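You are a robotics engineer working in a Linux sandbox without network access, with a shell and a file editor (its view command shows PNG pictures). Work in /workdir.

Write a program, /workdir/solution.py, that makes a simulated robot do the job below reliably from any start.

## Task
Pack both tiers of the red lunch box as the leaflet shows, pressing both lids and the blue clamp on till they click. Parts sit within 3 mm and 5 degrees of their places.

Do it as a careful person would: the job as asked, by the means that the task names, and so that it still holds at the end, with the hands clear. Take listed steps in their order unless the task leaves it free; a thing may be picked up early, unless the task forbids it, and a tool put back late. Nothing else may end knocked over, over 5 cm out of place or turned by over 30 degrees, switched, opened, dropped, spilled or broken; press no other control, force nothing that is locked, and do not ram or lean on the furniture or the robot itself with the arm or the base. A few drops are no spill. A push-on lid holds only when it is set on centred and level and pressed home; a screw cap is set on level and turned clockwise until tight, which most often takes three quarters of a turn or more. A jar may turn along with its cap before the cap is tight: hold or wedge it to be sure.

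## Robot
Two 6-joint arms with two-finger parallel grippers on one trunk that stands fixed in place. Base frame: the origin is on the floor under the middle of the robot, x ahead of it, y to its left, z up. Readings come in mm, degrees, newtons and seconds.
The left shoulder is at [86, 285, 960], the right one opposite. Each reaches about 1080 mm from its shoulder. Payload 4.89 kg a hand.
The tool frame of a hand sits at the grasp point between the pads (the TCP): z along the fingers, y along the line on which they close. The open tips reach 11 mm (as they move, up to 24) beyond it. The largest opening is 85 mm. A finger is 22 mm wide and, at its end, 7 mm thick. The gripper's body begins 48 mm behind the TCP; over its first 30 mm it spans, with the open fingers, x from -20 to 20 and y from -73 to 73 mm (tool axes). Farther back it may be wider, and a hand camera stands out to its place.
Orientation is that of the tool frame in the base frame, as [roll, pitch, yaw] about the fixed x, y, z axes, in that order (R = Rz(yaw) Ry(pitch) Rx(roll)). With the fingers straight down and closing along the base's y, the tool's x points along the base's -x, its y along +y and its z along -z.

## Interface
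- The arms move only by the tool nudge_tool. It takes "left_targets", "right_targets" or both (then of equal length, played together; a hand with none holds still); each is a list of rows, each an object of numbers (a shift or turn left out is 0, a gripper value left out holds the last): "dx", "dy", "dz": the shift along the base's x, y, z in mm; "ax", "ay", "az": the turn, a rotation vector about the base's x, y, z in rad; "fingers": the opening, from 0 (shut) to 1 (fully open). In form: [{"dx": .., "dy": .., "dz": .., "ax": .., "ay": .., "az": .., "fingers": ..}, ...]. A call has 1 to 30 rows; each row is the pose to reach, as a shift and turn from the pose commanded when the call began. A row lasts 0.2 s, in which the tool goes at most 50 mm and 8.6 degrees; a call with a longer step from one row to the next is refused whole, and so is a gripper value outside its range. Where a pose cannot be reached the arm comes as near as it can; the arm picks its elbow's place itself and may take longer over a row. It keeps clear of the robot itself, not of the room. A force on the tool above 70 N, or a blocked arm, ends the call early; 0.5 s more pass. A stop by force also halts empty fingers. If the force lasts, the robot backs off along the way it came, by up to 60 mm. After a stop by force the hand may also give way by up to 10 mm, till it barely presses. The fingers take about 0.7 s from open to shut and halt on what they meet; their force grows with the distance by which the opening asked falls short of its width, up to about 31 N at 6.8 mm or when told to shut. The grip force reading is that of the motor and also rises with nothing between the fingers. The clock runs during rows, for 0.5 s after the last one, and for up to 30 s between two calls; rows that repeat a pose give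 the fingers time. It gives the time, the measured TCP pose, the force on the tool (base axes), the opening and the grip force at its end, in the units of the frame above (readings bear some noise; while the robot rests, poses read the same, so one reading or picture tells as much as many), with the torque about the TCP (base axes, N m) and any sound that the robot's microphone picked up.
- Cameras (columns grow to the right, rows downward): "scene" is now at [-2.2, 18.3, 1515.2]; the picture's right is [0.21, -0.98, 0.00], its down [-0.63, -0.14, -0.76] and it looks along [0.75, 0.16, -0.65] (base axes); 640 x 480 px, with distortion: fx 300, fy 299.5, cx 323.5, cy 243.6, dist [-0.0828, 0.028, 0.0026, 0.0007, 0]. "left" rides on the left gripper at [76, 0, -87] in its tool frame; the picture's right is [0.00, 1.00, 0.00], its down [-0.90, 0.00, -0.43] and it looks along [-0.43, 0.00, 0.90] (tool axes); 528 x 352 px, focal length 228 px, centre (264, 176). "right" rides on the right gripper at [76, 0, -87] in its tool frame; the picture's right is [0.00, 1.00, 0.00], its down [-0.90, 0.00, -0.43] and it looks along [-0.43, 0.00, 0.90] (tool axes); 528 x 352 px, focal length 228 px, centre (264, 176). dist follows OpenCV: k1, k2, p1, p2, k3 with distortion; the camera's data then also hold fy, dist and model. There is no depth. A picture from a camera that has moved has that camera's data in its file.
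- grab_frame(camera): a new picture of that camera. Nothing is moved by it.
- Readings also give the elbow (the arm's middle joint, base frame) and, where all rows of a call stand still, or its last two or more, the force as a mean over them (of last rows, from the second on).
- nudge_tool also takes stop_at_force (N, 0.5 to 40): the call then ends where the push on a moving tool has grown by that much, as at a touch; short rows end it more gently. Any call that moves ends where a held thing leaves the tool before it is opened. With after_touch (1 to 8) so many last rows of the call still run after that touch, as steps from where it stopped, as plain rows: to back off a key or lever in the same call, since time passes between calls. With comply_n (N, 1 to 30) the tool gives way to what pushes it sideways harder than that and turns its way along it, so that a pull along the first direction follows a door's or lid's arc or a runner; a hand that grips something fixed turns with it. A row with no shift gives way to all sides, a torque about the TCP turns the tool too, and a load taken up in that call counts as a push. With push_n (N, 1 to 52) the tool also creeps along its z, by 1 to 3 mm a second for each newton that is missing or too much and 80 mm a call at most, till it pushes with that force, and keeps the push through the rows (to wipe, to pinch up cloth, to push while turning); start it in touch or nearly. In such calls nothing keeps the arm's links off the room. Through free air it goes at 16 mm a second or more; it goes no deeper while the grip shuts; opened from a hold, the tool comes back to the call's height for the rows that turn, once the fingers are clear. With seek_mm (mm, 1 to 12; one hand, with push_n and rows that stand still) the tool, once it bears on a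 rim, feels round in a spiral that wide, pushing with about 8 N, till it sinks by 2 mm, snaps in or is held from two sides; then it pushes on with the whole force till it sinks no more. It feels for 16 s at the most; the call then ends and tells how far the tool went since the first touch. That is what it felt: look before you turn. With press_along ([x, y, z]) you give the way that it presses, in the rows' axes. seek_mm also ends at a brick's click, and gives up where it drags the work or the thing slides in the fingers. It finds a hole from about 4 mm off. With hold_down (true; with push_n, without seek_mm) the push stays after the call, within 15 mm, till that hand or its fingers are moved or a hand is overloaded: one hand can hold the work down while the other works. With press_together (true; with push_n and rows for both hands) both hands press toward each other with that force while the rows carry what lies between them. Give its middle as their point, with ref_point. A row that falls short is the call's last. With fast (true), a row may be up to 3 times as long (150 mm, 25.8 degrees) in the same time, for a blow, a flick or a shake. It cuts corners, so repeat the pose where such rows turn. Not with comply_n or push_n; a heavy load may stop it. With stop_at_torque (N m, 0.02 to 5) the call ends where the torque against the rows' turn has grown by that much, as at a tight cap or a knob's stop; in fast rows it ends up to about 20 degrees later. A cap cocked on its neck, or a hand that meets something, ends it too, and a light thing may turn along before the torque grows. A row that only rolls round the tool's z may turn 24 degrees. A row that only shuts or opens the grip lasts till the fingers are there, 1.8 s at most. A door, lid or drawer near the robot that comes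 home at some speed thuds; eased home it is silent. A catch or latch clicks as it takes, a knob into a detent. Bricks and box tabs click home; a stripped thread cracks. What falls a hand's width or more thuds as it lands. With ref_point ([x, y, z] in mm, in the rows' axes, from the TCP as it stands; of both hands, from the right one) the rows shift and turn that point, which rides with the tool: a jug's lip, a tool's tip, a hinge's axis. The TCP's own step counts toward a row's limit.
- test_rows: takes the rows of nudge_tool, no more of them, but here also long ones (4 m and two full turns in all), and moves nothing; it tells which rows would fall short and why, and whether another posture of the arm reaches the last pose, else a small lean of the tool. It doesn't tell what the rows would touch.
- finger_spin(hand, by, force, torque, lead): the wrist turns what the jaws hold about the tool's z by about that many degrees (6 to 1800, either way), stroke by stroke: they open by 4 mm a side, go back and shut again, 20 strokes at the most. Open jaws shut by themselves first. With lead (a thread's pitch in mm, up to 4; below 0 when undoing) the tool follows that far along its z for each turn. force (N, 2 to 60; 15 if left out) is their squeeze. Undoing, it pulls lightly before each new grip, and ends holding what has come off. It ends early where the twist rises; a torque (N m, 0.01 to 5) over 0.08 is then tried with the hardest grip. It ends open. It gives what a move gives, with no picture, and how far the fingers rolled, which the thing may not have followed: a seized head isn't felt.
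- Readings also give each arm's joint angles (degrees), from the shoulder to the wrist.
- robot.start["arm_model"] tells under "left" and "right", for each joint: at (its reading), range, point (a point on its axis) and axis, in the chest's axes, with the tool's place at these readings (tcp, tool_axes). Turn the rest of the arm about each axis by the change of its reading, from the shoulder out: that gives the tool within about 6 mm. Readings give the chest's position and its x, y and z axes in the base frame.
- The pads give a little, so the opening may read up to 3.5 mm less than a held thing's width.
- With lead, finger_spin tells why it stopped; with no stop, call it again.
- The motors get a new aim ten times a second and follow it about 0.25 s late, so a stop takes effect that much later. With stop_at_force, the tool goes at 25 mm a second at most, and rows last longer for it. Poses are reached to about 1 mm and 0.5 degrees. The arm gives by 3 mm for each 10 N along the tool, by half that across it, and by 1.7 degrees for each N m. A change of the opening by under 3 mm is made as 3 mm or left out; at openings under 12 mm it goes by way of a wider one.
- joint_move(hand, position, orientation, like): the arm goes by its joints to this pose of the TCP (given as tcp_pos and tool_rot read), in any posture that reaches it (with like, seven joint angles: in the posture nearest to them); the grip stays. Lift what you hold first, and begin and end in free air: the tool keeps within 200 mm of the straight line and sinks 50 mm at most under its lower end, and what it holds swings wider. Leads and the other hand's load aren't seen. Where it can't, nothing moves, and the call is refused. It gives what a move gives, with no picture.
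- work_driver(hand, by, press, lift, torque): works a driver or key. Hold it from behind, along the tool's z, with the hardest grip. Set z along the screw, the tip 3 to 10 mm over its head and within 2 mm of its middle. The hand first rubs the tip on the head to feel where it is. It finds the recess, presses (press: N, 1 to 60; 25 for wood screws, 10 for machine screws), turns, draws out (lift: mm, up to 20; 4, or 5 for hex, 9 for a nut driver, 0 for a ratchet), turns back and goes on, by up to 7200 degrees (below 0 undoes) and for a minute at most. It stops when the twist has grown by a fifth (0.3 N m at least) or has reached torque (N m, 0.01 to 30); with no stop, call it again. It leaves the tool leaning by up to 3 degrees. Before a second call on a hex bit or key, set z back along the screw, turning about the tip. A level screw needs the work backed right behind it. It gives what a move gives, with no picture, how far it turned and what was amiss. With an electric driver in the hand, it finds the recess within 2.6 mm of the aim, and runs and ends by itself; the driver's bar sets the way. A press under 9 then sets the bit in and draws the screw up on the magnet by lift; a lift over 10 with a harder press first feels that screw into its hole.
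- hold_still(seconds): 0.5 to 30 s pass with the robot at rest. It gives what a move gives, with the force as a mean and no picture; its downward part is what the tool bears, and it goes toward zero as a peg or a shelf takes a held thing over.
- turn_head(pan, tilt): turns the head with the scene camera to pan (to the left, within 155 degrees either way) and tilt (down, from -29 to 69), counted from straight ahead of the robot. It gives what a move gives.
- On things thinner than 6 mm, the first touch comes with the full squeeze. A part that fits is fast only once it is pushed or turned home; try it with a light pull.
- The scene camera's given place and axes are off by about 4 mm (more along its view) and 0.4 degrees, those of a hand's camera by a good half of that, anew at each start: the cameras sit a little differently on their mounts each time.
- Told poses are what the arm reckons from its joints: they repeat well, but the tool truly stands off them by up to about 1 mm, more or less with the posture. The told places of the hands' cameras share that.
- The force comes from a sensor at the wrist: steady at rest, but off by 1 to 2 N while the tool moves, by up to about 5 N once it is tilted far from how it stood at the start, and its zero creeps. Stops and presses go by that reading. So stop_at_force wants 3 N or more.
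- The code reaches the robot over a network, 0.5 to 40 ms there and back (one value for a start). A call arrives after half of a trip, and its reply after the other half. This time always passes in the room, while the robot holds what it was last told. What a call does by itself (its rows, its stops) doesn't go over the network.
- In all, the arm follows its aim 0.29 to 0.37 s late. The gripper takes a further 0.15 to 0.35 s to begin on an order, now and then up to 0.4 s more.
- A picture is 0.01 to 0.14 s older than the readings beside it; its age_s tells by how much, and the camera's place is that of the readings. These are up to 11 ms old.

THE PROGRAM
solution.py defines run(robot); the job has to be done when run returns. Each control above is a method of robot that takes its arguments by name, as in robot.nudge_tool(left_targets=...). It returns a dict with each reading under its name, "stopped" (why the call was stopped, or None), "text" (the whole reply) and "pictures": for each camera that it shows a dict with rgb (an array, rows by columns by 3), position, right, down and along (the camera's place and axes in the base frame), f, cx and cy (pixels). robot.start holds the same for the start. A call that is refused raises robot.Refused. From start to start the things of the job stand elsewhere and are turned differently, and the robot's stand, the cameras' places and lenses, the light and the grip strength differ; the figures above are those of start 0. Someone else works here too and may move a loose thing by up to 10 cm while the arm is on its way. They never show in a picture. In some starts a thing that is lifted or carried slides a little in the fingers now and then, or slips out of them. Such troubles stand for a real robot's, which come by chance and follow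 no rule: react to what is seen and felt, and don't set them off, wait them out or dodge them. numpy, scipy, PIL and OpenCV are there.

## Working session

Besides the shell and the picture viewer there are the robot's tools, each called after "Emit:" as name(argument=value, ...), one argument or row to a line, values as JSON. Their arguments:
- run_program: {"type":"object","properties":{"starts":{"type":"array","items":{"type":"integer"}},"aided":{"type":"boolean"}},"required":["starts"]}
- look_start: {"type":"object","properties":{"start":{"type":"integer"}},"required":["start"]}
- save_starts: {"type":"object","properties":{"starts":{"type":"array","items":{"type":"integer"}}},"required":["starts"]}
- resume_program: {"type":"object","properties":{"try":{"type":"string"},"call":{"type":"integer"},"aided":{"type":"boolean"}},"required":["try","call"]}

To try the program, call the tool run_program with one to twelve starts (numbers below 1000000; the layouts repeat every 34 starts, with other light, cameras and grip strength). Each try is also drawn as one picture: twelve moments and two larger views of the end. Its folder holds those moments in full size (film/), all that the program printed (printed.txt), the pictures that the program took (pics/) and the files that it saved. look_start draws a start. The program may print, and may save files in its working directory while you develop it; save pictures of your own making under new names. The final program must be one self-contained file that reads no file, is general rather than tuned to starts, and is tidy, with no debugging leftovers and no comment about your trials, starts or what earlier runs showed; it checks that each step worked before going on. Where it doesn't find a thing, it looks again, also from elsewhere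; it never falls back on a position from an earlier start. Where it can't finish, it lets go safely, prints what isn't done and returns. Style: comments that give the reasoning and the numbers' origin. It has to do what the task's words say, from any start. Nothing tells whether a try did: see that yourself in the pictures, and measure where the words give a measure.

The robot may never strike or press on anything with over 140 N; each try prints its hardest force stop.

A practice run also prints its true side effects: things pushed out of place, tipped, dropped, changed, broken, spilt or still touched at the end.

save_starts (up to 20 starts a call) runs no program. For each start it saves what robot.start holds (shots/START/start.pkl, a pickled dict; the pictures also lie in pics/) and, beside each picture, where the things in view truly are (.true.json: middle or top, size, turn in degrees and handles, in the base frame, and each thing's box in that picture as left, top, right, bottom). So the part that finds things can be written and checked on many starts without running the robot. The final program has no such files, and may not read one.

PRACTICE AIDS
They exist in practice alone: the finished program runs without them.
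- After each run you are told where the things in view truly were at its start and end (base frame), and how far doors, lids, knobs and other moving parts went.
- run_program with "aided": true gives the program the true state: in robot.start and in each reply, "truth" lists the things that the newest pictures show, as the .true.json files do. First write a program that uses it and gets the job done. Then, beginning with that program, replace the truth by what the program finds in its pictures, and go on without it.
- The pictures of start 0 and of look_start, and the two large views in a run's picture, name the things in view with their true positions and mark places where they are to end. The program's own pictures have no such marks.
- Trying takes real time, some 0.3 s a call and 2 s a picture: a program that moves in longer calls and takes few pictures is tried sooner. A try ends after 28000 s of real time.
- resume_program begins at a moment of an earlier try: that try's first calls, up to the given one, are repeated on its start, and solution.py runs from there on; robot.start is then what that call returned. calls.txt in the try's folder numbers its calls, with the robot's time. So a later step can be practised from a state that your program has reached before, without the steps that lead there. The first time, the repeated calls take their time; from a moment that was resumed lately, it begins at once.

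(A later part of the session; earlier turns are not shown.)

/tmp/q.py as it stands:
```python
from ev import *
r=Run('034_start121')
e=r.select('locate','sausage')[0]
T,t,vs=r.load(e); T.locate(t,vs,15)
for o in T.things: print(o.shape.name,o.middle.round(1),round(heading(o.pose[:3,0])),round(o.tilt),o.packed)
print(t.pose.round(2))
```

```bash
cd /workdir/src && cat g_job.py
```

```text
# ------------------------------------------------------------------- the job

class Place:
    """Where the leaflet wants one part: on which base, where along and across the box
    and turned how, and how high its bottom then is over the table."""

    def __init__(self, shape, base, x, y, yaw, level):
        self.shape, self.base, self.level = shape, base, TABLE + level
        self.local = pose((x, y, 0), turn(Z * yaw))
        self.thing, self.done = None, False
        self.tries = self.arrivals = 0

    def pose(self, base):
        place = base.pose @ self.local
        return pose(np.r_[place[:2, 3], self.level + self.shape.half[2]], place[:3, :3])


def leaflet():
    """The leaflet's steps in their order.  x runs along the box toward the end with the
    ribs; the places were measured on the leaflet's drawings, with the box as the scale."""
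    return [Place(shape, base, x, y, yaw, level) for shape, base, level, yaw, spots in (
        (DIVIDER, BOX, 4, 90, [(26, 0)]),
        (ROLL, BOX, 4, 90, [(-65, 0), (-29.8, 0), (5.4, 0)]),
        (TOAST, BOX, 4, 90, [(41.7, 0), (68.6, 0)]),
        (INNER_LID, BOX, 41, 0, [(0, 0)]),
        (TIER, INNER_LID, 55, 0, [(0, 0)]),
        (SALAD, TIER, 63.7, 0, [(-58.2, 0)]),
        (STEW, TIER, 63.7, 0, [(58.2, 0)]),
        (OMELETTE, TIER, 63.7, 0, [(0, 35.4), (0, 12.4)]),
        (SAUSAGE, TIER, 63.7, 0, [(0, -11.8), (0, -35.2)]),
        (BROCCOLI, TIER, 63.7, 0, [(-55.2, 36), (55.2, 36)]),
        (TOMATO, TIER, 63.7, 0, [(-55.2, -36), (55.2, -36)]),
        (LID, TIER, 96, 0, [(0, 0)]),
        (CLAMP, LID, 15, 90, [(0, 0)])) for x, y in spots]


CLICKING = (INNER_LID, LID, CLAMP)
# The left camera's places (x, y), headings and slants that show its half of the table
# from three sides; the right one's are mirrored.
SURVEY = ((780, 440, 90, 25), (780, 230, 90, 25), (740, 30, 80, 25), (700, 120, 10, 30), (540, 110, 0, 30),
          (560, 450, 0, 30), (720, 430, 0, 30), (780, 560, -90, 25), (780, 300, -90, 25), (720, 80, -70, 30))


class Job:
    def __init__(self, robot):
        self.table = Table()
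        self.arms = [Arm(robot, side, self.table) for side in ('left', 'right')]
        self.active = self.arms[0]
        self.places = leaflet()
        self.surveys = 0
        self.strayed = None         # a part of the box that has to be found again

    def use(self, arm):
        """Only one arm at a time is over the table."""
        for other in self.arms:
            if other is not arm:
                other.park()
        self.active = arm
        return arm

    def base_of(self, place):
        return self.table.of(place.base)[0]

    # ---- looking

    def survey(self):
        """Pictures of the whole table, each time from somewhat different places."""
        shift = np.array(((0, 0, 0), (30, 60, -25), (-20, -60, -25))[self.surveys % 3])
        self.surveys += 1
        views = []
        for arm in self.arms:
            self.use(arm).set_fingers(OPEN)
            for x, y, course, slant in SURVEY:
                eye = (np.array([x, y, 1050]) + shift) * (1, arm.sign, 1)
                arm.travel(arm.within_reach([arm.viewpoint(eye, arm.sign * course, slant)])[0])
                views.append(arm.look())
        return views

    def take_stock(self):
        for arm in self.arms:
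            arm.park()
        views = self.survey()
        for arm in self.arms:
            greys = np.vstack([view.greys()[1] for view in views if view.camera is arm.camera])
            arm.camera.balance = np.median(greys / greys.mean(1, keepdims=True), 0).astype(np.float32)
        if self.table.take_stock(views):
            views += self.survey()
            self.table.find_stock(views)
        if not self.table.of(BOX):
            raise Trouble('the lunch box is not to be seen')
        self.table.face_box(views)
        for arm in self.arms[::-1]:
            tried = []
            while len(tried) < 3 and not self.attempt(self.touch_table, arm, tried):
                self.attempt(self.inspect, self.table.of(BOX)[0])
            for view in views:
                if view.camera is arm.camera:
                    view.tool = shifted(view.tool, Z * arm.bias)
                    view.update()
        self.table.calibrate(views)
        self.strayed = self.table.of(BOX)[0]

    def touch_table(self, arm, tried):
        """Ties the arm's heights to the table, by a touch on a free spot near the box
        that was not tried before; returns whether it could."""
        room = self.table.room(self.table.without(self.table.board) + tried)
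        merit = np.minimum(room, 60) - np.linalg.norm(MAP[..., :2] - self.table.of(BOX)[0].middle[:2], axis=2) / 20
        merit += np.minimum(spare_reach(arm, MAP + Z * (TABLE + 60)) - 20, 0)
        spot = MAP[np.unravel_index(np.argmax(merit), merit.shape)]
        tried.append(Thing(STEW, pose(spot)))
        level, space = float(self.table.ground(spot)), arm.space()
        tools = [pose(spot + Z * (level + tip_reach(16)), turn(Z * yaw) @ turn(Y * 180)) for yaw in range(-90, 91, 30)]
        tool = max(tools, key=lambda tool: space.shaft(arm, tool, 16, ROOMY) - arm.strain(tool))
        self.use(arm).set_fingers(16)
        arm.travel(shifted(tool, Z * 20))
        if not arm.go(shifted(tool, Z * -10), 2, stop_at_force=4):
            raise Trouble('the table is lower than it looks')
        arm.go(shifted(arm.aim, Z * -2.5), pressing=True)
        bias = level + tip_reach(arm.opening) - arm.tool[2, 3]
        arm.rise(25)
        if abs(bias) < 3:       # the arm's reckoning is better than that, so something lay in the way
            arm.bias = bias
            arm.tool = arm.aim = shifted(arm.tool, Z * bias)
        return abs(bias) < 3

    def looker(self, thing):
        """The arm that reaches the thing best, with a preference for the one at work."""
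        return self.use(max(self.arms, key=lambda arm: min(spare_reach(arm, thing.middle), 60) + 25 * (arm is self.active)))

    def inspect(self, thing):
        """Measures a thing from close by.  If it isn't where it was, looks ever farther afield."""
        for attempt in range(4):
            arm = self.looker(thing)
            views = arm.look_at(thing, 3 if attempt or thing.mishaps or thing.shape in (ROLL, TOAST, BROCCOLI) else 2)
            self.table.notice(views, thing)
            # A poor fit is only believed once looks from elsewhere have found nothing better.  If the
            # last view alone is poor, someone has just moved the thing, or there is glare on it.
            if (self.table.locate(thing, views, 15) and thing.score > 0.42 - 0.04 * attempt
                    and (attempt or support(thing, views[-1:], self.table.without(thing)) > 0.2)):
                return views
            print(f'The {thing.shape.name} is not where it was; looking for it.')
            thing.packed &= thing.shape in FLOORS
            if not (attempt < 2 and self.table.locate(thing, arm.look_at(thing, 3, 130), 160)):
                self.seek(thing)
        raise Trouble(f'the {thing.shape.name} is not to be found')

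    def seek(self, thing):
        """Looks over the whole table for whatever is most like the thing."""
        views = self.survey()
        self.table.notice(views, thing)
        self.table.locate(thing, views, 1e4)

    # ---- handling

    def take(self, thing, move):
        arm, grip = self.use(move.arm), move.grip
        space = self.table.space(thing, thing.pose)
        tool = move.start @ grip.tool
        arm.set_fingers(space.widest(arm, tool, grip.width))
        arm.travel(arm.within_reach([tool @ pose(Z * -35)])[0])

        # A last look: someone may have moved it, and this arm's own camera knows best.
        view, before, others = arm.look(), thing.pose, self.table.without(thing)
        if len(seen_edges(thing, view, others)[0]) > 20:      # unless the box hides it
            fit([thing], [view], [leeway((2, 2, 0.5), (0.5, 0.5, 2))], others, (5, 3, 2, 1.5))
            if support(thing, [view], others) < 0.2:
                thing.pose, thing.unseen = before, not thing.unseen
                if thing.unseen:        # twice in a row it is rather glare or shade
                    raise Mishap(f'the {thing.shape.name} has gone from under the hand')
        thing.unseen = False
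        tool = thing.pose @ inverse(before) @ tool
        arm.go(tool @ pose(Z * -25))
        if arm.go(tool, 4, stop_at_force=6):
            arm.go(tool @ pose(Z * -35))
            raise Mishap(f'the fingers met something beside the {thing.shape.name}')
        if not arm.close_on(grip):
            self.let_go(arm, space.widest(arm, tool, grip.width), 35)
            raise Mishap(f'the fingers missed the {thing.shape.name}')
        arm.load, arm.hold, arm.grip = thing, inverse(grip.tool), grip
        thing.pose, thing.packed, thing.origin = arm.tool @ arm.hold, False, thing.middle

    def let_go(self, arm, opening, lift):
        arm.load = None
        arm.set_fingers(opening)
        arm.rise(lift)

    def measure_load(self, arm, seating):
        """Finds how a rigid part really sits in the hand, and returns a view of the rest.
        Food is squeezed out of shape, so it is better measured once it is set down."""
        thing = arm.load
        if not arm.feels_load():
            raise Mishap(f'the {thing.shape.name} has slipped out of the hand')
        view, others, before, results = arm.look(), self.table.without(thing), thing.pose, []
        around = view.ignoring(thing)
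        if thing.shape.form == 'flat':
            # The pads square it up, but it may slide between them.  The red lid is held off its
            # middle and may also swivel about them; its weight never lets it swivel upward.
            pads = moved(arm.tool, Z * 12) - thing.middle
            for sag, pivot in [(0, 0 * X), (5, 0 * X), (10, 0 * X)] + [(0, pads)] * (thing.shape is LID):
                thing.pose = shifted(before, Z * -sag)
                fit([thing], [view], [leeway((3, 0.7, 1), (0.3, 5, 1), arm.tool[:3, :3], pivot)], others, (10, 6, 4, 3, 2, 1.5))
                bonus = -sag / 70 if not pivot.any() else 0.1 if before[2, 3] - thing.middle[2] > 1.2 else -1
                results.append((weakest_support(thing, [view], others) + bonus, thing.pose))
            thing.score, thing.pose = max(results, key=lambda result: result[0])
            # Held by the very tips, it would give way when it is felt into its place.
            if thing.score < 0.35 or (seating and before[2, 3] - thing.middle[2] > 5):
                raise Mishap(f'the {thing.shape.name} does not sit in the hand as it should')
            arm.hold = inverse(arm.tool) @ thing.pose
        return around

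    @staticmethod
    def tool_for(arm, goal):
        """The tool pose that puts the load at the goal; round food may face any way."""
        if arm.load.shape.form == 'round':
            planned = goal @ arm.grip.tool
            held = planned @ arm.hold
            goal = pose(goal[:3, 3], turn_onto(held[:3, 2], goal[:3, 2]) @ held[:3, :3])
        return goal @ inverse(arm.hold)

    def put(self, arm, goal, place=None):
        """Sets the load down at the goal, which is its place or a free spot."""
        thing = arm.load
        arm.rise(float(self.table.space(thing, thing.pose).lift(thing.corners()[:, 2].min())))
        lift = Z * self.table.space(thing, goal).lift(moved(goal, thing.shape.corners)[:, 2].min())
        # From over the place too little of the base shows, so it is first seen from elsewhere.  The
        # hand keeps its attitude, which makes the camera's errors the same for the part and its base.
        hover, lookouts, views = shifted(self.tool_for(arm, goal), lift), [], []
        if place and thing.shape in (INNER_LID, TIER, LID):
            lookouts = [shifted(hover, 15 * Z + side * 110 * goal[:3, 1]) for side in (-1, 1)]
        elif place and thing.shape.form != 'flat':
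            lookouts = [arm.lookout(hover[:3, :3], self.base_of(place))]
        for tool in lookouts:
            arm.travel(arm.clear_above(tool))
            views.append(arm.look().ignoring(thing))
        arm.travel(hover)
        views.append(self.measure_load(arm, bool(place)))
        if place:
            base = self.base_of(place)
            relative = inverse(base.pose) @ goal
            if not self.table.follow(base, views, thing):
                self.strayed = base
                raise Mishap(f'the {base.shape.name} is not where it was')
            goal = base.pose @ relative
        else:
            self.table.notice(views, thing)
        tool, space = self.tool_for(arm, goal), self.table.space(thing, goal)
        if place and space.shaft(arm, tool, round(arm.opening)) < -1.5:
            raise Mishap(f'the {thing.shape.name} has shifted too far in the hand')
        arm.go(arm.within_reach([shifted(tool, lift)])[0])
        if place and thing.shape.form == 'flat':
            self.seat(arm, goal)
        else:
            # A rigid part goes down till it touches; food would be dented by that.
            beyond = 8 if thing.shape.form == 'flat' else 0.3
            arm.go(shifted(tool, Z * -beyond), 3, stop_at_force=4)
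            if arm.tool[2, 3] - tool[2, 3] > 4 + beyond:
                arm.rise(lift[2])
                raise Mishap(f'the {thing.shape.name} met something on its way down')
        self.let_go(arm, space.widest(arm, arm.tool, arm.grip.width), lift[2])

    def correction(self, thing, move):
        """The move's goal, if packed food can get there without being lifted out; else None."""
        goal = min(twins(thing.shape, move.goal), key=lambda twin: np.abs(twin - move.start).sum())
        way = moved(goal, thing.shape.corners) - moved(move.start, thing.shape.corners)
        if (thing.packed and thing.shape.form != 'flat' and np.linalg.norm(way, axis=1).max() < 8
                and self.table.space(thing, goal).shaft(move.arm, goal @ move.grip.tool, move.grip.width + SNUG) > -0.5):
            return goal
        return None

    def correct(self, arm, step):
        """Shifts the load by a small step, in its own axes.  That is more exact than setting it down
        anew, since the step was measured against the box in the very same pictures."""
        thing, tool = arm.load, arm.load.pose @ step @ arm.grip.tool
        space = self.table.space(thing, tool @ arm.hold)
        arm.go(shifted(arm.aim, Z * 2))
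        arm.go(shifted(tool, Z * 2), 2)
        arm.go(tool, 2, stop_at_force=4)
        self.let_go(arm, space.widest(arm, arm.tool, arm.grip.width), float(space.lift(thing.level)))

    def seat(self, arm, goal):
        """Lowers a rigid part into its place, where it has about half a millimetre of play."""
        thing, fitting, offset = arm.load, Fitting(arm.load.shape), np.zeros(3)
        arm.clicked = False
        for attempt in range(8):
            if attempt in (2, 5) and self.has_slid(arm):
                fitting, offset = Fitting(thing.shape), np.zeros(3)
            tool = goal @ pose((*offset[:2], 0), turn(Z * offset[2])) @ inverse(arm.hold)
            arm.go(pose(np.r_[tool[:2, 3], arm.tool[2, 3]], tool[:3, :3]))
            free = arm.sense()
            arm.go(shifted(tool, Z * -1), 1.5, stop_at_force=4)
            above, tried = arm.tool[2, 3] - tool[2, 3], inverse(goal) @ thing.pose
            if above < 0.4 * fitting.heights.min():
                if self.press_home(arm, tool):
                    return
                break       # so hard a push may have shifted it in the fingers
            offset = fitting.next_offset(np.r_[tried[:2, 3], heading(tried[:3, 0])], above, self.feel(arm, free))
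            arm.go(shifted(arm.tool, Z * (max(fitting.heights.min() - above, 0) + 3)))
        arm.rise(30)
        raise Mishap(f'the {thing.shape.name} does not go in')

    def has_slid(self, arm):
        """Measures the load again.  A slight difference is left aside, to keep what has been felt."""
        arm.rise(25)
        hold, corners = arm.hold, arm.load.corners()
        self.measure_load(arm, True)
        if np.linalg.norm(arm.load.corners() - corners, axis=1).mean() < 2:
            arm.hold = hold
        return arm.hold is not hold

    @staticmethod
    def press_home(arm, tool):
        """Presses the part down, till it clicks if it has a catch; returns whether it did.
        The catches take at about 20 N."""
        catch = arm.load.shape in CLICKING
        while not arm.clicked and arm.force[2] < (33 if catch else 5) and arm.aim[2, 3] > tool[2, 3] - 18:
            arm.go(shifted(arm.aim, Z * -2), pressing=True)
        arm.go(shifted(arm.aim, Z * (arm.tool[2, 3] - arm.aim[2, 3])))
        return arm.clicked or not catch

    @staticmethod
    def feel(arm, free):
        """Presses lightly on whatever is in the way.  The torque tells where the part bears."""
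        arm.go(shifted(arm.aim, Z * -2.5), pressing=True)
        force, torque, _ = (now - before for now, before in zip(arm.sense(), free))
        drop = arm.tool[2, 3] - arm.load.corners()[:, 2].min()
        lever = np.cross(Z, torque + drop * np.cross(Z, force)) / max(force[2], 1)
        return moved(inverse(arm.load.pose), arm.tool[:3, 3] + lever)[:2]

    # ---- deciding

    def takers(self, place):
        """The arms that reach the place."""
        point = place.pose(self.base_of(place))[:3, 3] + Z * 70
        return [arm for arm in self.arms if spare_reach(arm, point) > 0] or self.arms

    def direct(self, thing, start, place, ignored=()):
        goal, there = place.pose(self.base_of(place)), copy.copy(thing)
        there.pose = start
        return best_move(self.arms, there, [(twin, 0) for twin in twins(thing.shape, goal)],
                         self.table.space(thing, start, ignored), self.table.space(thing, goal, ignored),
                         thing.shape.form == 'flat')

    def aside(self, thing, takers, keep_clear=(), ignored=()):
        goals = resting_goals(self.table, thing, free_spots(self.table, thing, self.arms, takers, keep_clear))
        return best_move(self.arms, thing, goals, self.table.space(thing, thing.pose, ignored),
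                         Space(self.table, self.table.without(thing))) if goals else None

    def plan(self, thing, place, ignored=()):
        """The next move toward a place, and whether it gets there.  A detour by a free spot
        is worth it where it saves much leaning or squeezing."""
        direct = self.direct(thing, thing.pose, place, ignored)
        if direct and direct.cost < 11:
            return direct, True
        detour = self.aside(thing, self.takers(place), ignored=ignored)
        if detour and angle(detour.goal[:3, 2], Z) < 5:
            then = self.direct(thing, detour.goal, place, ignored)
            if not then or (direct and direct.cost < detour.cost + then.cost + 3):
                return direct, True
        return (direct, True) if direct and (not detour or direct.cost < detour.cost) else (detour, False)

    def carry(self, thing, move, place=None):
        if not move:
            raise Mishap(f'there is no way to move the {thing.shape.name}')
        thing.mishaps += 1      # unless all goes well
        near = self.correction(thing, move) if place else None
        self.take(thing, move)
        if near is None:
            self.put(move.arm, move.goal, place)
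        else:
            self.correct(move.arm, inverse(move.start) @ near)
        thing.mishaps -= 1
        if place:
            thing.packed, thing.level = True, place.level
            place.arrivals += 1
            if thing.shape in CLICKING:
                thing.pose, place.done = place.pose(self.base_of(place)), True

    def make_room(self, thing, place):
        """Moves away a loose neighbour that keeps the hand from the thing or its place.
        If that is no help, the thing itself is pushed into the open."""
        goal = Thing(thing.shape, place.pose(self.base_of(place)))
        loose = sorted((other for other in self.table.without(thing)[2:] if not other.packed), key=lambda other: min(
            cKDTree(other.cloud()).query([thing.middle + 30 * Z, goal.middle + 60 * Z])[0]))
        for count in range(1, min(len(loose), 4) + 1):
            if self.plan(thing, place, loose[:count])[0]:
                blocker = loose[count - 1]
                self.inspect(blocker)
                self.carry(blocker, self.aside(blocker, self.arms, [Thing(LID, thing.pose), Thing(BOARD, goal.pose)]))
                return
        on_table = thing.shape.radius < 60 and self.table.floor(thing, thing.middle) == self.table.ground(thing.middle)
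        options = list(shoves(self.table, self.arms, thing)) if on_table and not self.aside(thing, self.arms) else []
        if not options:
            place.arrivals += thing.packed      # a slight error may have to stay
            thing.mishaps += 1
            raise Mishap(f'the {thing.shape.name} cannot be gripped')
        self.shove(thing, *next((option for option in options if self.grippable(thing, 50 * option[2])), options[0]))

    def grippable(self, thing, shift):
        """Whether the thing could be picked up if it lay so far from where it does."""
        before, thing.pose = thing.pose, shifted(thing.pose, shift)
        move, thing.pose = self.aside(thing, self.arms), before
        return bool(move)

    def shove(self, thing, arm, tool, way):
        self.use(arm).set_fingers(0)
        arm.travel(arm.within_reach([shifted(tool, Z * 35)])[0])
        if not arm.go(tool, 4, stop_at_force=5):
            arm.go(shifted(tool, 60 * way), 4, stop_at_force=5)
            thing.pose = shifted(thing.pose, way * max((arm.tool - tool)[:3, 3] @ way - 8, 0))
            arm.go(shifted(arm.aim, -5 * way))
        arm.rise(35)

    def draw_box_near(self):
        """Makes the next move toward having the box within reach; returns whether it is."""
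        box = self.table.of(BOX)[0]
        goal, in_way = nearer_box(self.table, self.arms, [place for place in self.places if not place.done])
        if np.allclose(goal, box.pose):
            return True
        thing = min(in_way, key=lambda thing: thing.tilt, default=box)
        self.inspect(thing)
        if in_way:
            self.carry(thing, self.aside(thing, self.arms, [Thing(BOX, goal @ pose(shift)) for shift in block((-12, 12), (-12, 12), [0])]))
        else:
            self.carry(box, best_move(self.arms, box, [(goal, 0)], self.table.space(box, box.pose), self.table.space(box, goal)))
            box.packed = True
            self.inspect(box)
        return False

    def hemmed_in(self):
        """The loose parts that the hand can get at now, but not once the tier is on the box."""
        box, things, result = self.table.of(BOX)[0], self.table.things, []
        for thing in things[2:]:
            way = (thing.middle - box.middle) * (1, 1, 0)
            if not thing.packed and thing.shape not in (INNER_LID, TIER) and length(way) < 280:
                self.table.things = things + [Thing(TIER, shifted(box.pose, 57 * Z + 4 * unit(way)))]
                later = self.aside(thing, self.arms)
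                self.table.things = things
                if not later and self.aside(thing, self.arms):
                    result.append(thing)
        return result

    def recover(self):
        """Empties the hand after a mishap.  What it may still hold is set down on a free spot."""
        arm = self.active
        thing = arm.load
        if not thing:
            return
        if not arm.feels_load():
            self.let_go(arm, arm.opening, 20)
            thing.pose = self.table.settled(thing)
            return
        goals = resting_goals(self.table, thing, free_spots(self.table, thing, [arm], [arm]))
        goal = End(arm, arm.space(), thing.shape, goals, [arm.grip], False).best(0, 1e3)[1]
        tool = self.tool_for(arm, pose(goals[0][0][:3, 3], thing.pose[:3, :3]) if goal is None else goal)
        arm.travel(shifted(tool, Z * 40))
        arm.go(tool, 3, stop_at_force=4)
        self.let_go(arm, arm.grip.width + 16, 35)

    def attempt(self, step, *arguments):
        """Runs one step of the job and returns its result; None after a mishap."""
        try:
            self.recover()
            if self.strayed:
                self.inspect(self.strayed)
                self.strayed = None
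            return step(*arguments)
        except Mishap as mishap:
            print(f'Trying again: {mishap}.')

    def misplaced(self, place, allowed):
        thing, goal = place.thing, place.pose(self.base_of(place))
        offset = thing.middle - goal[:3, 3]
        turned = {TOMATO: 0, SAUSAGE: mismatch(SAUSAGE, thing.pose, goal), BROCCOLI: thing.tilt / 8}.get(
            thing.shape, max(mismatch(thing.shape, thing.pose, goal), thing.tilt))
        return length(offset[:2]) > allowed or abs(offset[2]) > 2.5 or turned > allowed + 1.6

    def choose(self, place):
        """Of the loose parts of its kind, the one that lies best."""
        for _ in range(3):
            loose = [thing for thing in self.table.of(place.shape) if all(thing is not other.thing for other in self.places)]
            if loose:
                return min(loose, key=lambda thing: thing.tilt + length(thing.middle - self.base_of(place).middle) / 20)
            self.table.find_stock(self.survey())
        raise Trouble(f'no {place.shape.name} is to be found')

    def work_on(self, place):
        """Looks at the place's part, and makes the next move if it isn't in place."""
        thing = place.thing = place.thing or self.choose(place)
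        if place.tries % 6 == 5 and not thing.packed:       # so little headway casts doubt on what was seen
            self.seek(thing)
            self.inspect(self.base_of(place))
        if place is self.places[0] and not thing.packed and place.tries < 8 and not self.draw_box_near():
            return
        if place.shape is INNER_LID and place.tries < 6 and (early := self.hemmed_in()):
            self.inspect(early[0])
            self.carry(early[0], self.aside(early[0], self.arms, [Thing(BOARD, self.base_of(place).pose)]))
            return
        views = self.inspect(thing)
        # The task allows 3 mm and the cameras measure to about 0.6; a part that will not do better gets all of it.
        allowed = min(1.3 + 0.25 * place.arrivals, 2.5) if place.arrivals < 9 else 3.3
        if thing.shape not in CLICKING and not self.misplaced(place, allowed):
            place.done, thing.packed, thing.level = True, True, place.level
            self.recheck(place, views)
            return
        move, arrives = self.plan(thing, place)
        if not move:
            self.make_room(thing, place)
            return
        self.carry(thing, move, place if arrives else None)

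    def recheck(self, place, views):
        """The fingers may have nudged what was packed before."""
        for other in self.places:
            if other.done and other.base is place.base and other is not place and other.tries < 10:
                others = self.table.without(other.thing)
                if in_view(other.thing, views, others):
                    fit([other.thing], views, [leeway((3, 3, 0.3), (1, 1, 4))], others, (5, 3, 2, 1.5))
                    other.done = not self.misplaced(other, 2.3) and support(other.thing, views, others) > FOUND

    def pack(self):
        self.take_stock()
        while open_places := [place for place in self.places if not place.done]:
            place = open_places[0]
            if place.tries > 30:
                raise Trouble(f'the {place.shape.name} does not get into its place')
            self.attempt(self.work_on, place)
            place.tries += 1


def run(robot):
    job = Job(robot)
    try:
        job.pack()
        print('The lunch box is packed and closed.')
    except (Trouble, Mishap) as trouble:
        print(f'Stopping: {trouble}. Not done:', ', '.join(place.shape.name for place in job.places if not place.done))
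    job.strayed = None
    for arm in (job.active, *job.arms):
        job.attempt(arm.park)
```

```bash
cd /workdir/src && cat f_plan.py
```

```text
# ------------------------------------------------------------------ planning

Grip = collections.namedtuple('Grip', 'tool width ask cost')
Move = collections.namedtuple('Move', 'cost arm grip start goal')
MAKESHIFT = 6           # a rigid part can swivel in a grip of this cost, which is only good for a detour


def pinch(spot, axis, width, ask, depths, lean, cost=0.0, offsets=(0,)):
    """Grips that close along an axis on a spot of a part and come from up to `lean` off
    its top.  The tips go a depth past the spot, and the pads sit an offset beside it."""
    grips = []
    for sign, a, depth, offset in itertools.product((1, -1), range(-lean, min(lean + 1, 180), 10), depths, offsets):
        fingers = turn(axis * a) @ -(Y if axis is Z else Z)
        thumb = np.cross(sign * axis, fingers)
        place = spot + fingers * (depth - tip_reach(ask or width)) + thumb * offset
        grips.append(Grip(pose(place, np.c_[thumb, sign * axis, fingers]), width, ask,
                          cost + (depths[0] - depth) / 5 + abs(offset) / 6))
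    return grips


def food_pinches(shape, asks, depths):
    """Long food is held by its ends, where the box leaves room for the fingers, or else by
    its sides.  `asks` are the openings for its three axes; the fingers start at least 4 mm
    farther out, since they do not make small steps as asked."""
    return [grip for axis, half, ask, cost in zip((X, Y, Z), shape.half, asks, (0, 4, 4))
            for grip in pinch(0 * Z, axis, max(2 * half, ask + 4.2 - SNUG), ask, depths, 180, cost,
                              (0, -2.5, 2.5, -5, 5) if axis is X else (0, -9, 9))]


def wall_pinches():
    return [grip for side in (-1, 1)
            for spot, axis, cost in (((0, 50.5, 13), Y, 0), ((40, 50.5, 13), Y, 2), ((-40, 50.5, 13), Y, 2),
                                     ((84.5, 0, 13), X, 4))
            for grip in pinch(side * np.array(spot) * (1, 1, side), axis, 3, 0, (10,), 30, cost)]


def divider_pinches():
    """Lying flat, it offers only the 5 mm by which its flanges stand up from the plate.
    The corners of the pads can take one of them."""
    return pinch(9 * Z, Y, 2.9, 0, (10,), 40, 0, (0, -20, 20)) + [
        grip for spot in block((-47.25, 47.25), (-3.5, 3.5), [0]) for grip in pinch(spot, X, 2.1, 0, (0,), 90, 12, (-11, 11))]


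@functools.cache
def grips_for(shape):
    """Rigid parts get the full squeeze.  Soft food would be crushed by that, so the fingers
    only close by as much as makes it push back with about 1 N, several times its weight.  Where
    it is stiff or thin they start at its very width: a millimetre under that brings on 20 N."""
    grips = {
        BOX: wall_pinches,
        TIER: wall_pinches,
        DIVIDER: divider_pinches,
        INNER_LID: lambda: pinch(-0.5 * Z, Y, 6, 0, (5, 2, -1), 30) + pinch(-0.5 * Z, X, 60, 0, (5, 2, -1), 30, 8),
        LID: lambda: [grip for x in (-42.5, 42.5) for axis, width, cost in ((Y, 26, 0), (X, 52, 6))
                      for grip in pinch((x, 0, 5.5), axis, width, 0, (4.5, 2, -1), 30, cost)],
        CLAMP: lambda: (pinch(47.5 * Z, Y, 8, 0, (7.5, 5, 2), 60)
                        + pinch(47.5 * Z, X, 50, 0, (7, 4.5, 2), 90, 6, (0, -3, 3))),
        ROLL: lambda: food_pinches(ROLL, (49.2, 31.2, 29.6), (10, 6, 3)),
        TOAST: lambda: food_pinches(TOAST, (52.1, 23.2, 20.3), (6.5, 3.5, 1, -2)),
        OMELETTE: lambda: food_pinches(OMELETTE, (37.9, 19.9, 23.9), (8, 5, 2, -1)),
        SAUSAGE: lambda: (food_pinches(SAUSAGE, (40, 13.6, 13.6), (6, 3.5))
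                          + pinch(0 * Z, Y, 17.6, 13.6, (1,), 30, 6, (0, -9, 9))),
        SALAD: lambda: pinch(11 * Z, Y, 45, 42, (14, 8), 70),
        STEW: lambda: pinch(11 * Z, Y, 45, 42, (14, 8), 70),
        TOMATO: lambda: pinch(0 * Z, Y, 24.6, 23.4, (7.5, 4), 40, 0, (0, -2, 2, -4, 4)),
        BROCCOLI: lambda: pinch(0 * Z, X, 23.8, 19, (8, 4), 180, 0, (0, -2, 2, -4, 4)),
    }[shape]()
    own = shape.skin[:, :3].astype(np.float32)
    return [grip for grip in grips
            if all(hand_gap(grip.tool, grip.width + play, own, 2) > 1.4 for play in (5, 16))]


def starts_for(thing):
    """The poses, each with a cost, in which the thing may be taken."""
    if thing.shape.form == 'round':
        return [(place, 0) for place in twins(thing.shape, thing.pose)]
    if thing.shape is DIVIDER and thing.tilt < 5:
        # Far out the hand has to lean; this light part tips to suit the pads as they close.
        top = pose(Z * (thing.shape.half[2] - 9))
        return [(thing.pose @ top @ pose(axes=turn(X * a)) @ inverse(top), abs(a)) for a in (0, -10, 10, -20, 20)]
    return [(thing.pose, 0)]


class End:
    """One end of a move by one arm: what it costs to hold a part in any of these poses."""

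    def __init__(self, arm, space, shape, options, grips, taking):
        self.arm, self.space, self.grips, self.taking = arm, space, grips, taking
        self.places, costs = map(np.array, zip(*options))
        self.tools = self.places[:, None] @ np.array([grip.tool for grip in grips])
        bottoms = (self.places[:, 2, :3] @ shape.corners.T).min(1) + self.places[:, 2, 3]
        raised = self.tools.copy()
        raised[..., 2, 3] += space.lift(bottoms)[:, None]
        # The tips swing down as they close; they stay 1.8 mm over what the part rests on.
        tips = np.array([hand_corners(round(grip.ask or grip.width))[:16] for grip in grips])
        lowest = np.einsum('pgk,gck->pgc', self.tools[..., 2, :3], tips).min(-1) + self.tools[..., 2, 3]
        self.least = np.where(lowest > bottoms[:, None] + 1.8,
                              costs[:, None] + np.maximum(arm.strain(self.tools), arm.strain(raised)), np.inf)

    def best(self, index, limit):
        """The lowest cost with one of the grips, if it is under the limit, and the pose for it."""
        result, grip = (np.inf, None), self.grips[index]
        # The fingers need room to come down; in opening or closing they may just brush something.
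        coming, after = (grip.width + SNUG, grip.ask or grip.width)[::1 if self.taking else -1]
        for k in np.argsort(self.least[:, index]):
            if self.least[k, index] >= min(limit, result[0]):
                break
            gap = self.space.shaft(self.arm, self.tools[k, index], coming)
            room = self.space.gap(self.arm, self.tools[k, index], after, 4) if gap > 0 else -9
            cost = self.least[k, index] + 9 * np.exp(-gap / 2.5) + 2 * np.exp(-room) - 0.11 if room > -1 else np.inf
            if cost < result[0]:
                result = (cost, self.places[k])
        return result


def best_move(arms, thing, goals, here, there, seating=False):
    """The best way to take a thing to one of the goals, or None.  `here` and `there`
    are the spaces at the two ends."""
    grips = [grip for grip in grips_for(thing.shape) if not seating or grip.cost < MAKESHIFT]
    best = Move(60, None, None, None, None)
    # After mishaps the costs are shuffled a little, so as not to try the same thing for ever.
    shuffle = functools.partial(np.random.default_rng(thing.mishaps).uniform, 0, 2 * max(thing.mishaps - 1, 0))
    for arm in arms:
        take = End(arm, here, thing.shape, [(place, cost + shuffle()) for place, cost in starts_for(thing)], grips, True)
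        put = End(arm, there, thing.shape, [(place, cost + shuffle()) for place, cost in goals], grips, False)
        own, put_least = np.array([grip.cost + shuffle() for grip in grips]), put.least.min(0)
        bounds = own + take.least.min(0) + put_least
        for index in np.argsort(bounds):
            if bounds[index] >= best.cost - 0.1:
                break
            taking, start = take.best(index, best.cost - own[index] - put_least[index])
            putting, goal = put.best(index, best.cost - own[index] - taking)
            if own[index] + taking + putting < best.cost:
                best = Move(own[index] + taking + putting, arm, grips[index], start, goal)
    return best if best.arm else None


def hand_down(points):
    """Tool poses with the fingers straight down at these points."""
    tools = np.tile(pose(axes=turn(Y * 180)), points.shape[:-1] + (1, 1))
    tools[..., :3, 3] = points
    return tools


def spare_reach(arm, points):
    """By how much the arm could stretch farther, with its fingers straight down there."""
    return FULL_STRETCH - posture(arm.sign, hand_down(points))[0]


def free_spots(table, thing, arms, takers, keep_clear=()):
    """For each arm a few roomy spots near the thing that one of the takers reaches too."""
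    room = table.room(table.without(thing, table.board) + list(keep_clear))
    points = MAP + Z * (TABLE + 60)
    merit = np.minimum(room, thing.shape.radius + 45) - np.linalg.norm(MAP[..., :2] - thing.middle[:2], axis=2) / 40
    merit += np.minimum(np.max([spare_reach(arm, points) for arm in takers], axis=0) - 40, 0)
    merit[room < length(thing.shape.half[:2]) + 5] = -np.inf
    spots = []
    for arm in arms:
        left = merit + np.minimum(spare_reach(arm, points) - 40, 0)
        for _ in range(2):
            spot = MAP[np.unravel_index(np.argmax(left), left.shape)]
            if left.max() > -30 and all(length(spot - other) > 20 for other in spots):
                spots.append(spot)
            left[np.linalg.norm(MAP - spot, axis=2) < 60] = -np.inf
    return spots


def resting_goals(table, thing, spots):
    """Poses in which the thing may be set down on the spots: upright if possible, else on
    a side.  Then its top had better face the robot, as the hand will have to come from
    there, and another way than now, where it could not be righted."""
    goals, shape = [], thing.shape
    rolls = {0: 0}
    if shape.form == 'long' or (shape in (DIVIDER, CLAMP) and thing.tilt > 45):
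        rolls = {0: 0, 90: 15, -90: 15, 180: 30}
    elif shape is BROCCOLI:
        rolls = {0: 0, TOPPLED: 15, 90: 17, 180: 30}
    for spot, yaw, roll in itertools.product(spots, range(0, 360, 30), rolls):
        axes = turn(Z * yaw) @ turn(X * roll)
        height = table.ground(spot) - (shape.corners @ axes[2]).min()
        again = roll and angle(axes[:, 2], thing.pose[:3, 2]) < 40
        goals.append((pose(spot + Z * height, axes), rolls[roll] + 12 * max(axes[0, 2] + 0.5 * bool(roll), 0) + 8 * again))
    return goals


def shoves(table, arms, thing):
    """Ways to push a small part 50 mm along with shut fingers, those toward most room first.
    Each is an arm, the tool's pose behind the part, and the direction."""
    room, space = table.room(table.without(thing, table.board)), table.space(thing, thing.pose)
    spine = moved(thing.pose, np.outer((-0.7, 0, 0.7), X * thing.shape.half[0]))
    cloud, level = thing.cloud().astype(np.float32), table.ground(thing.middle)
    for way in sorted((turn(Z * a) @ X for a in range(0, 360, 30)), key=lambda way: -on_map(room, thing.middle + 50 * way)):
        track = on_map(room, spine + np.arange(0, 61, 10)[:, None, None] * way)
        if (track < np.minimum(track[0] - 2, 10)).any():
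            continue
        behind = thing.middle + way * (((cloud - thing.middle) @ way).min() - 16)
        for lean, arm, yaw in itertools.product((0, 5, 10, 20, 30), arms, range(0, 360, 30)):
            outward = unit((behind - SHOULDER * (1, arm.sign, 1)) * (1, 1, 0))
            axes = turn(np.cross(outward, Z) * lean) @ turn(Z * (heading(way) + yaw)) @ turn(Y * 180)
            tool = pose(behind - axes[:, 2] * tip_reach(0), axes)
            tool[2, 3] += level + 3 - moved(tool, hand_corners(0))[:, 2].min()
            path = np.array([shifted(tool, way * step) for step in range(0, 61, 15)])
            if (np.isfinite(arm.strain(path)).all() and hand_gap(tool, 0, cloud) > 2
                    and all(space.shaft(arm, pushing, 0) > 2 for pushing in path)):
                yield arm, tool, way
                break


def nearer_box(table, arms, places):
    """The nearest free pose of the box in which the arms reach all its places, and the
    food that lies there.  A big part has to be reached by an arm that can fetch it."""
    box = table.of(BOX)[0]
    food = [thing for thing in table.things if thing.shape.form != 'flat' and not thing.packed]
    room = table.room(table.without(box, *food))
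    options = np.array([pose(box.middle + shift, turn(Z * yaw) @ box.pose[:3, :3])
                        for shift in block(np.arange(-200, 41, 10), np.arange(-160, 161, 10), [0])
                        for yaw in range(-90, 91, 15)])
    spare = np.full(len(options), np.inf)
    for place in places:
        points = options[:, :3] @ place.local[:, 3] + Z * (place.level - TABLE + 2 * place.shape.half[2] + 45)
        points[:, 2] += 60 * (place.shape is CLAMP)
        fetchers = [arm for arm in arms if place.shape.form != 'flat' or place.shape is DIVIDER
                    or any(spare_reach(arm, thing.middle) > -60 for thing in table.of(place.shape))]
        spare = np.minimum(spare, np.max([spare_reach(arm, points) for arm in fetchers or arms], axis=0))
    rim = np.einsum('pij,nj->pni', options[:, :3, :3], block(np.linspace(-86, 86, 9), np.linspace(-54, 54, 7), [0]))
    gaps = on_map(room, rim + options[:, None, :3, 3]).min(1)
    local = np.einsum('pji,pnj->pni', options[:, :3, :3], np.array([thing.middle for thing in food]) - options[:, None, :3, 3])
    in_way = (np.abs(local[..., :2]) < BOX.half[:2] + np.array([thing.shape.radius + 4 for thing in food])[:, None]).all(-1)
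    travel = np.linalg.norm(options[:, :3, 3] - box.middle, axis=1) + 30 * np.linalg.norm(options[:, :3, 0] - box.pose[:3, 0], axis=1)
    cost = travel + 60 * in_way.sum(1) + 4 * np.maximum(18 - gaps, 0) + np.where(spare > 15, 0, 300 - 10 * spare) + 1e4 * (gaps < 8)
    cost[np.argmin(travel)] = 0 if spare[np.argmin(travel)] > 5 else 1e3
    best = np.argmin(cost)
    return options[best], [thing for thing, near in zip(food, in_way[best] & (travel[best] > 1)) if near]


class Fitting:
    """Feels a rigid part into its place.  It weighs many guesses at how far the part is off
    (along, across, turned) by how well they explain where it has borne so far."""

    # Spots where a part can bear, mirrored to all four corners: x, y, the direction in which
    # it is then too far off, its play that way, and how much too high it then stays.
    PLUG = ((82, 40, 1, 0, 1, 6), (74, 48, 0, 1, 1, 6))
    SPOTS = {DIVIDER: ((48, 7, 1, 0, 0.6, 42), (47, 7, 0, 1, 0.45, 32)),      # the box's rim, its ribs
             CLAMP: ((53, 14, -1, 0, 1, 92), (54, 14, 0, 1, 1, 31))}          # the lid, the box's lugs

    def __init__(self, shape):
        signs = block((-1, 1), (-1, 1), [1])[:, [0, 1, 0, 1, 2, 2]]
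        spots = (np.array(self.SPOTS.get(shape, self.PLUG))[:, None] * signs).reshape(-1, 6)
        x, y, nx, ny, self.play, self.heights = spots.T
        self.spots, self.slopes = spots[:, :2], np.array([nx, ny, np.radians(x * ny - y * nx)])
        self.random = np.random.default_rng(0)
        self.guesses = self.random.standard_t(4, (6000, 3)) * (0.7, 0.7, 0.35)
        self.doubt = self.random.uniform(0.5, 1.2, (6000, 1))       # about the play

    def bearing(self, offset):
        return (self.guesses + offset) @ self.slopes > self.play * self.doubt

    def next_offset(self, offset, above, lever):
        """The best offset to try after the part, at this one, bore so high at this spot."""
        bearing = self.bearing(offset)
        height = (bearing * self.heights).max(1)
        spots = np.where((bearing & (self.heights == height[:, None]))[..., None], self.spots, np.nan)
        apart = np.fmax(np.fmax(np.fmin.reduce(spots, 1) - lever, lever - np.fmax.reduce(spots, 1)), 0)
        likely = 0.05 + np.exp(-((apart / (0.2 * np.abs(self.spots).max(0) + 2)) ** 2).sum(1) / 2)
        weights = np.where(height > 0, likely * (0.1 + np.exp(-((height - above) / 6) ** 2)), 0.01)
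        self.guesses = self.random.choice(self.guesses, len(weights), p=weights / weights.sum())
        self.guesses += self.random.normal(size=self.guesses.shape) * (0.12, 0.12, 0.06)    # the box may shift a little
        return max(-self.guesses[:200], key=lambda trial: np.mean(~self.bearing(trial).any(1)))
```

View /workdir/runs/043_start160/film.png

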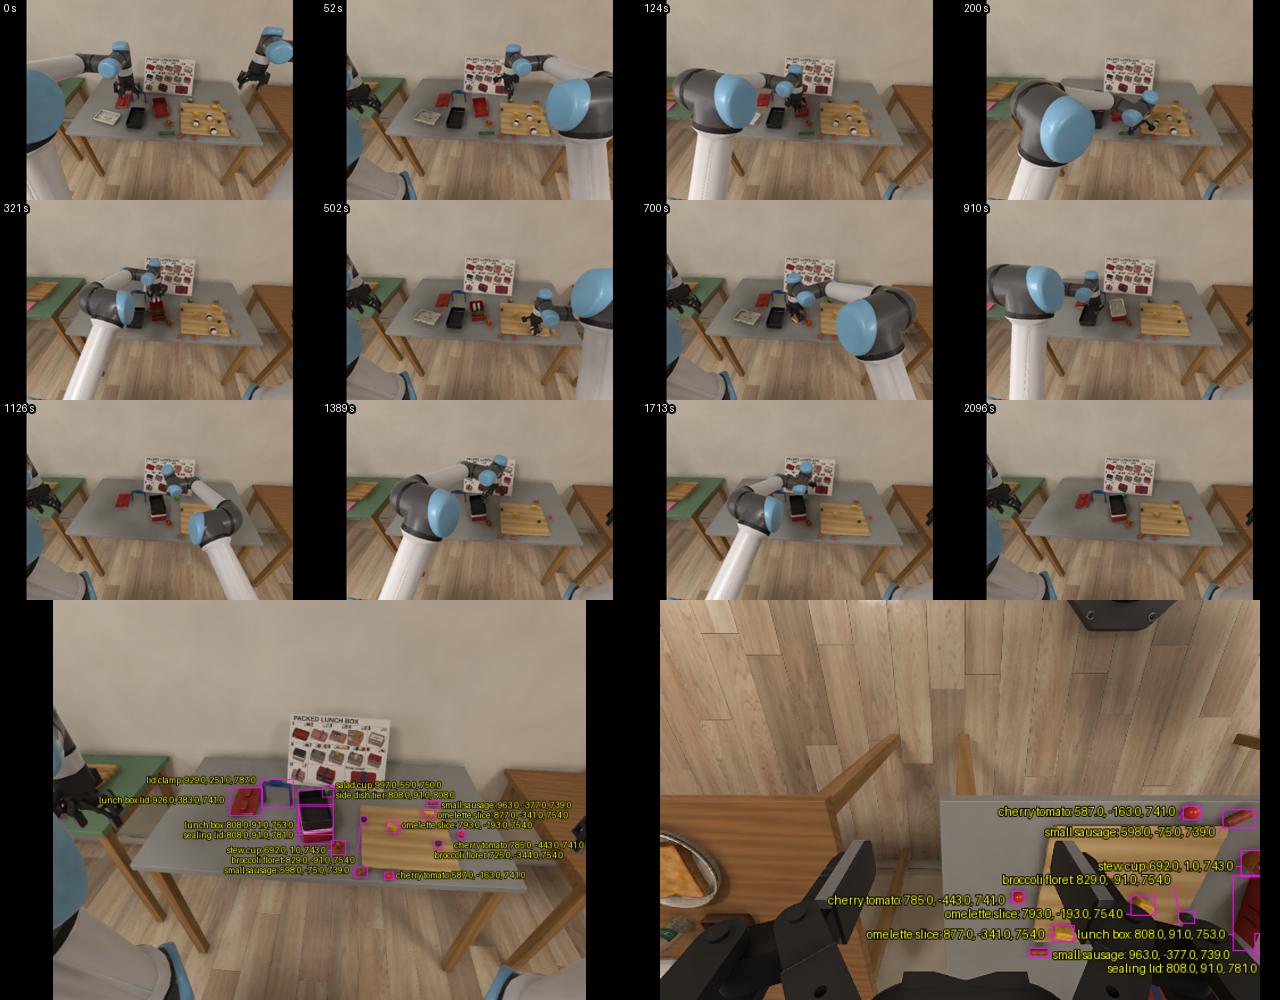

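```bash
cd /workdir/src && grep -n "TOPPLED\|SALAD\|STEW" *.py | cut -c1-190; grep -n "def cup" -A22 b_shapes.py; grep -n "def twins" -A16 *.py | cut -c1-170; grep -n "def orientations" -A32 *.py | cut -c1-170; cat ../dev/q.py
```

```text
b_shapes.py:87:SALAD, STEW = cup('salad cup', 'salad'), cup('stew cup', 'orange')
d_table.py:7:STOCK = ((BOX, 1), (LID, 1), (TIER, 1), (INNER_LID, 1), (CLAMP, 1), (DIVIDER, 1), (SALAD, 1), (STEW, 1),
d_table.py:12:TOPPLED = 62            # the tilt of a floret that lies on its side
d_table.py:13:FLORET_RESTS = np.array([np.eye(3), turn(X * 180)] + [turn(Z * a) @ turn(X * TOPPLED) for a in range(0, 360, 10)])
f_plan.py:65:        SALAD: lambda: pinch(11 * Z, Y, 45, 42, (14, 8), 70),
f_plan.py:66:        STEW: lambda: pinch(11 * Z, Y, 45, 42, (14, 8), 70),
f_plan.py:179:        rolls = {0: 0, TOPPLED: 15, 90: 17, 180: 30}
g_job.py:29:        (SALAD, TIER, 63.7, 0, [(-58.2, 0)]),
g_job.py:30:        (STEW, TIER, 63.7, 0, [(58.2, 0)]),
g_job.py:112:        tried.append(Thing(STEW, pose(spot)))
53:def cup(name, colour):
54-    return Shape(name, colour, [lathed([(18.8, 0), (23, 27)], 24)],        # with its flutes
55-                 outline=[lathed([(18, 0), (22.8, 27)], 24)], form='round')
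56-
57-
58-# Sizes as measured with the hand cameras and by touch.
59-BOX = Shape('lunch box', 'red',
60-            wall(3, 0, 46) + [slab(166, 98, 9, 0, 4)]
61-            + [block((x - 2, x + 2), (52 * s, 55.5 * s), (10, 40)) for x in (-17, 17) for s in (-1, 1)],
62-            outline=[np.vstack([slab(172, 104, 12, 1.7, 46), rounded(169, 101, 10.5, 0)])],
63-            lines=[(rounded(166, 98, 9, 46), Z)])
64-DIVIDER = Shape('divider', 'green',
65-                [block((-46.2, 46.2), (-1.45, 1.45), (0, 34.2))]
66-                + [block((46.2 * s, 48.3 * s), (-6.9, 6.9), (0, 34.2)) for s in (-1, 1)])
67-INNER_LID = Shape('white lid', 'white',
68-                  wall(6.5, 7, 21) + [slab(165, 97, 8.5, 0, 2.5), block((-30, 30), (-3, 3), (2.5, 15))],
69-                  outline=[slab(172, 104, 12, 7, 21)], lines=[(rounded(159, 91, 5.5, 21), Z)])
70-TIER = Shape('upper tier', 'black', wall(3, 7, 46) + [slab(158, 90, 5, 0, 8.7)],
71-             outline=[slab(172, 104, 12, 7, 45.5)], lines=[(rounded(166, 98, 9, 45.5), Z)])
72-LID = Shape('red lid', 'red',
73-            [slab(172, 104, 12, 7, 9.7), slab(165, 97, 8.5, 0, 7)]
74-            + [slab(52, 26, 8, 9.7, 21.5, x) for x in (-42.5, 42.5)],
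75-            outline=[slab(172, 104, 12, 7, 9.7)])
d_table.py:44:def twins(shape, place):
d_table.py-45-    """The poses in which the part lies just the same."""
d_table.py-46-    return [place @ pose(axes=turn(Z * a)) for a in range(0, 360, 15 if shape.form == 'round' else 180)]
d_table.py-47-
d_table.py-48-
d_table.py-49-def mismatch(shape, a, b):
d_table.py-50-    """The angle between two orientations, leaving aside what looks the same."""
d_table.py-51-    if shape.form == 'round':
d_table.py-52-        return angle(a[:3, 2], b[:3, 2])
d_table.py-53-    if shape is SAUSAGE:
d_table.py-54-        return 90 - abs(90 - angle(a[:3, 0], b[:3, 0]))
d_table.py-55-    agreement = (a[:3, :3] * b[:3, :3]).sum(0)
d_table.py-56-    flips = np.array([(1, 1, 1), (-1, -1, 1), (1, -1, -1), (-1, 1, -1)])[:4 if shape.form == 'long' else 2]
d_table.py-57-    return float(np.degrees(np.arccos(np.clip(((flips @ agreement).max() - 1) / 2, -1, 1))))
d_table.py-58-
d_table.py-59-
d_table.py-60-def squared(axes):
d_table.py:27:def orientations(shape, fallen):
d_table.py-28-    """The ways in which such a part may lie, coarsely; symmetric ones only once."""
d_table.py-29-    if shape in (TOMATO, BROCCOLI):
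d_table.py-30-        return [np.eye(3)]
d_table.py-31-    if shape.form == 'round':
d_table.py-32-        return [np.eye(3)] + [turn(Z * a) @ turn(X * b) for a in range(0, 360, 20) for b in (15, 30, 50, 81)]
d_table.py-33-    if shape.form == 'long' or (shape is DIVIDER and fallen):
d_table.py-34-        rolls = [0] if shape is SAUSAGE else range(0, 180, 15)
d_table.py-35-        leans = [turn(Y * b) @ turn(X * c) for b in (-30, -15, 0, 15, 30) for c in rolls] + [turn(Y * 90)]
d_table.py-36-        return [turn(Z * a) @ lean for a in range(0, 180, 9 if shape is DIVIDER else 12) for lean in leans]
d_table.py-37-    leans = [np.eye(3)]
d_table.py-38-    if fallen:
d_table.py-39-        leans += [turn(axis * b) for axis in (X, Y) for b in (-25, -12, 12, 25)]
d_table.py-40-        leans += [turn(axis * b) for axis in (X, Y) for b in (-90, 90)]
d_table.py-41-    return [turn(Z * a) @ lean for a in range(0, 180, 6) for lean in leans]
d_table.py-42-
d_table.py-43-
d_table.py-44-def twins(shape, place):
d_table.py-45-    """The poses in which the part lies just the same."""
d_table.py-46-    return [place @ pose(axes=turn(Z * a)) for a in range(0, 360, 15 if shape.form == 'round' else 180)]
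d_table.py-47-
d_table.py-48-
d_table.py-49-def mismatch(shape, a, b):
d_table.py-50-    """The angle between two orientations, leaving aside what looks the same."""
d_table.py-51-    if shape.form == 'round':
d_table.py-52-        return angle(a[:3, 2], b[:3, 2])
d_table.py-53-    if shape is SAUSAGE:
d_table.py-54-        return 90 - abs(90 - angle(a[:3, 0], b[:3, 0]))
d_table.py-55-    agreement = (a[:3, :3] * b[:3, :3]).sum(0)
d_table.py-56-    flips = np.array([(1, 1, 1), (-1, -1, 1), (1, -1, -1), (-1, 1, -1)])[:4 if shape.form == 'long' else 2]
d_table.py-57-    return float(np.degrees(np.arccos(np.clip(((flips @ agreement).max() - 1) / 2, -1, 1))))
d_table.py-58-
d_table.py-59-
from ev import *
class R: pass
def fakejob(T):
    r=R(); r.start=pickle.load(open('/workdir/shots/0/start.pkl','rb')); J=Job(r); J.table=T
    for a in J.arms: a.table=T
    J.strayed=None
    for p in J.places:
        if not T.of(p.base): continue
        g=p.pose(J.base_of(p))
        for t in T.of(p.shape):
            if t.packed and length(t.middle-g[:3,3])<8: p.thing=t; p.done=True
    return J
if __name__=='__main__':
    r=Run('034_start121')
    e=r.select('locate','sausage')[0]
    T,t,vs=r.load(e); T.locate(t,vs,15)
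    J=fakejob(T); p=[p for p in J.places if not p.done][0]; print(p.shape.name,p.local[:3,3])
    for s in T.of(SAUSAGE):
        print('direct',J.direct(s,s.pose,p)); m=J.aside(s,J.takers(p)); print('aside',m and (m.cost,m.goal[:3,3]))
    goal=p.pose(J.base_of(p)); sp=T.space(t,goal)
    for o in T.of(OMELETTE): print((inverse(T.of(TIER)[0].pose)@o.pose).round(2))
    G=grips_for(SAUSAGE); print(len(G))
    for a in J.arms:
        E=End(a,sp,SAUSAGE,[(w,0) for w in twins(SAUSAGE,goal)],G,False)
        print(a.side,sorted((round(E.best(i,1e3)[0],1),i) for i in range(len(G)))[:5], E.least.min())
```

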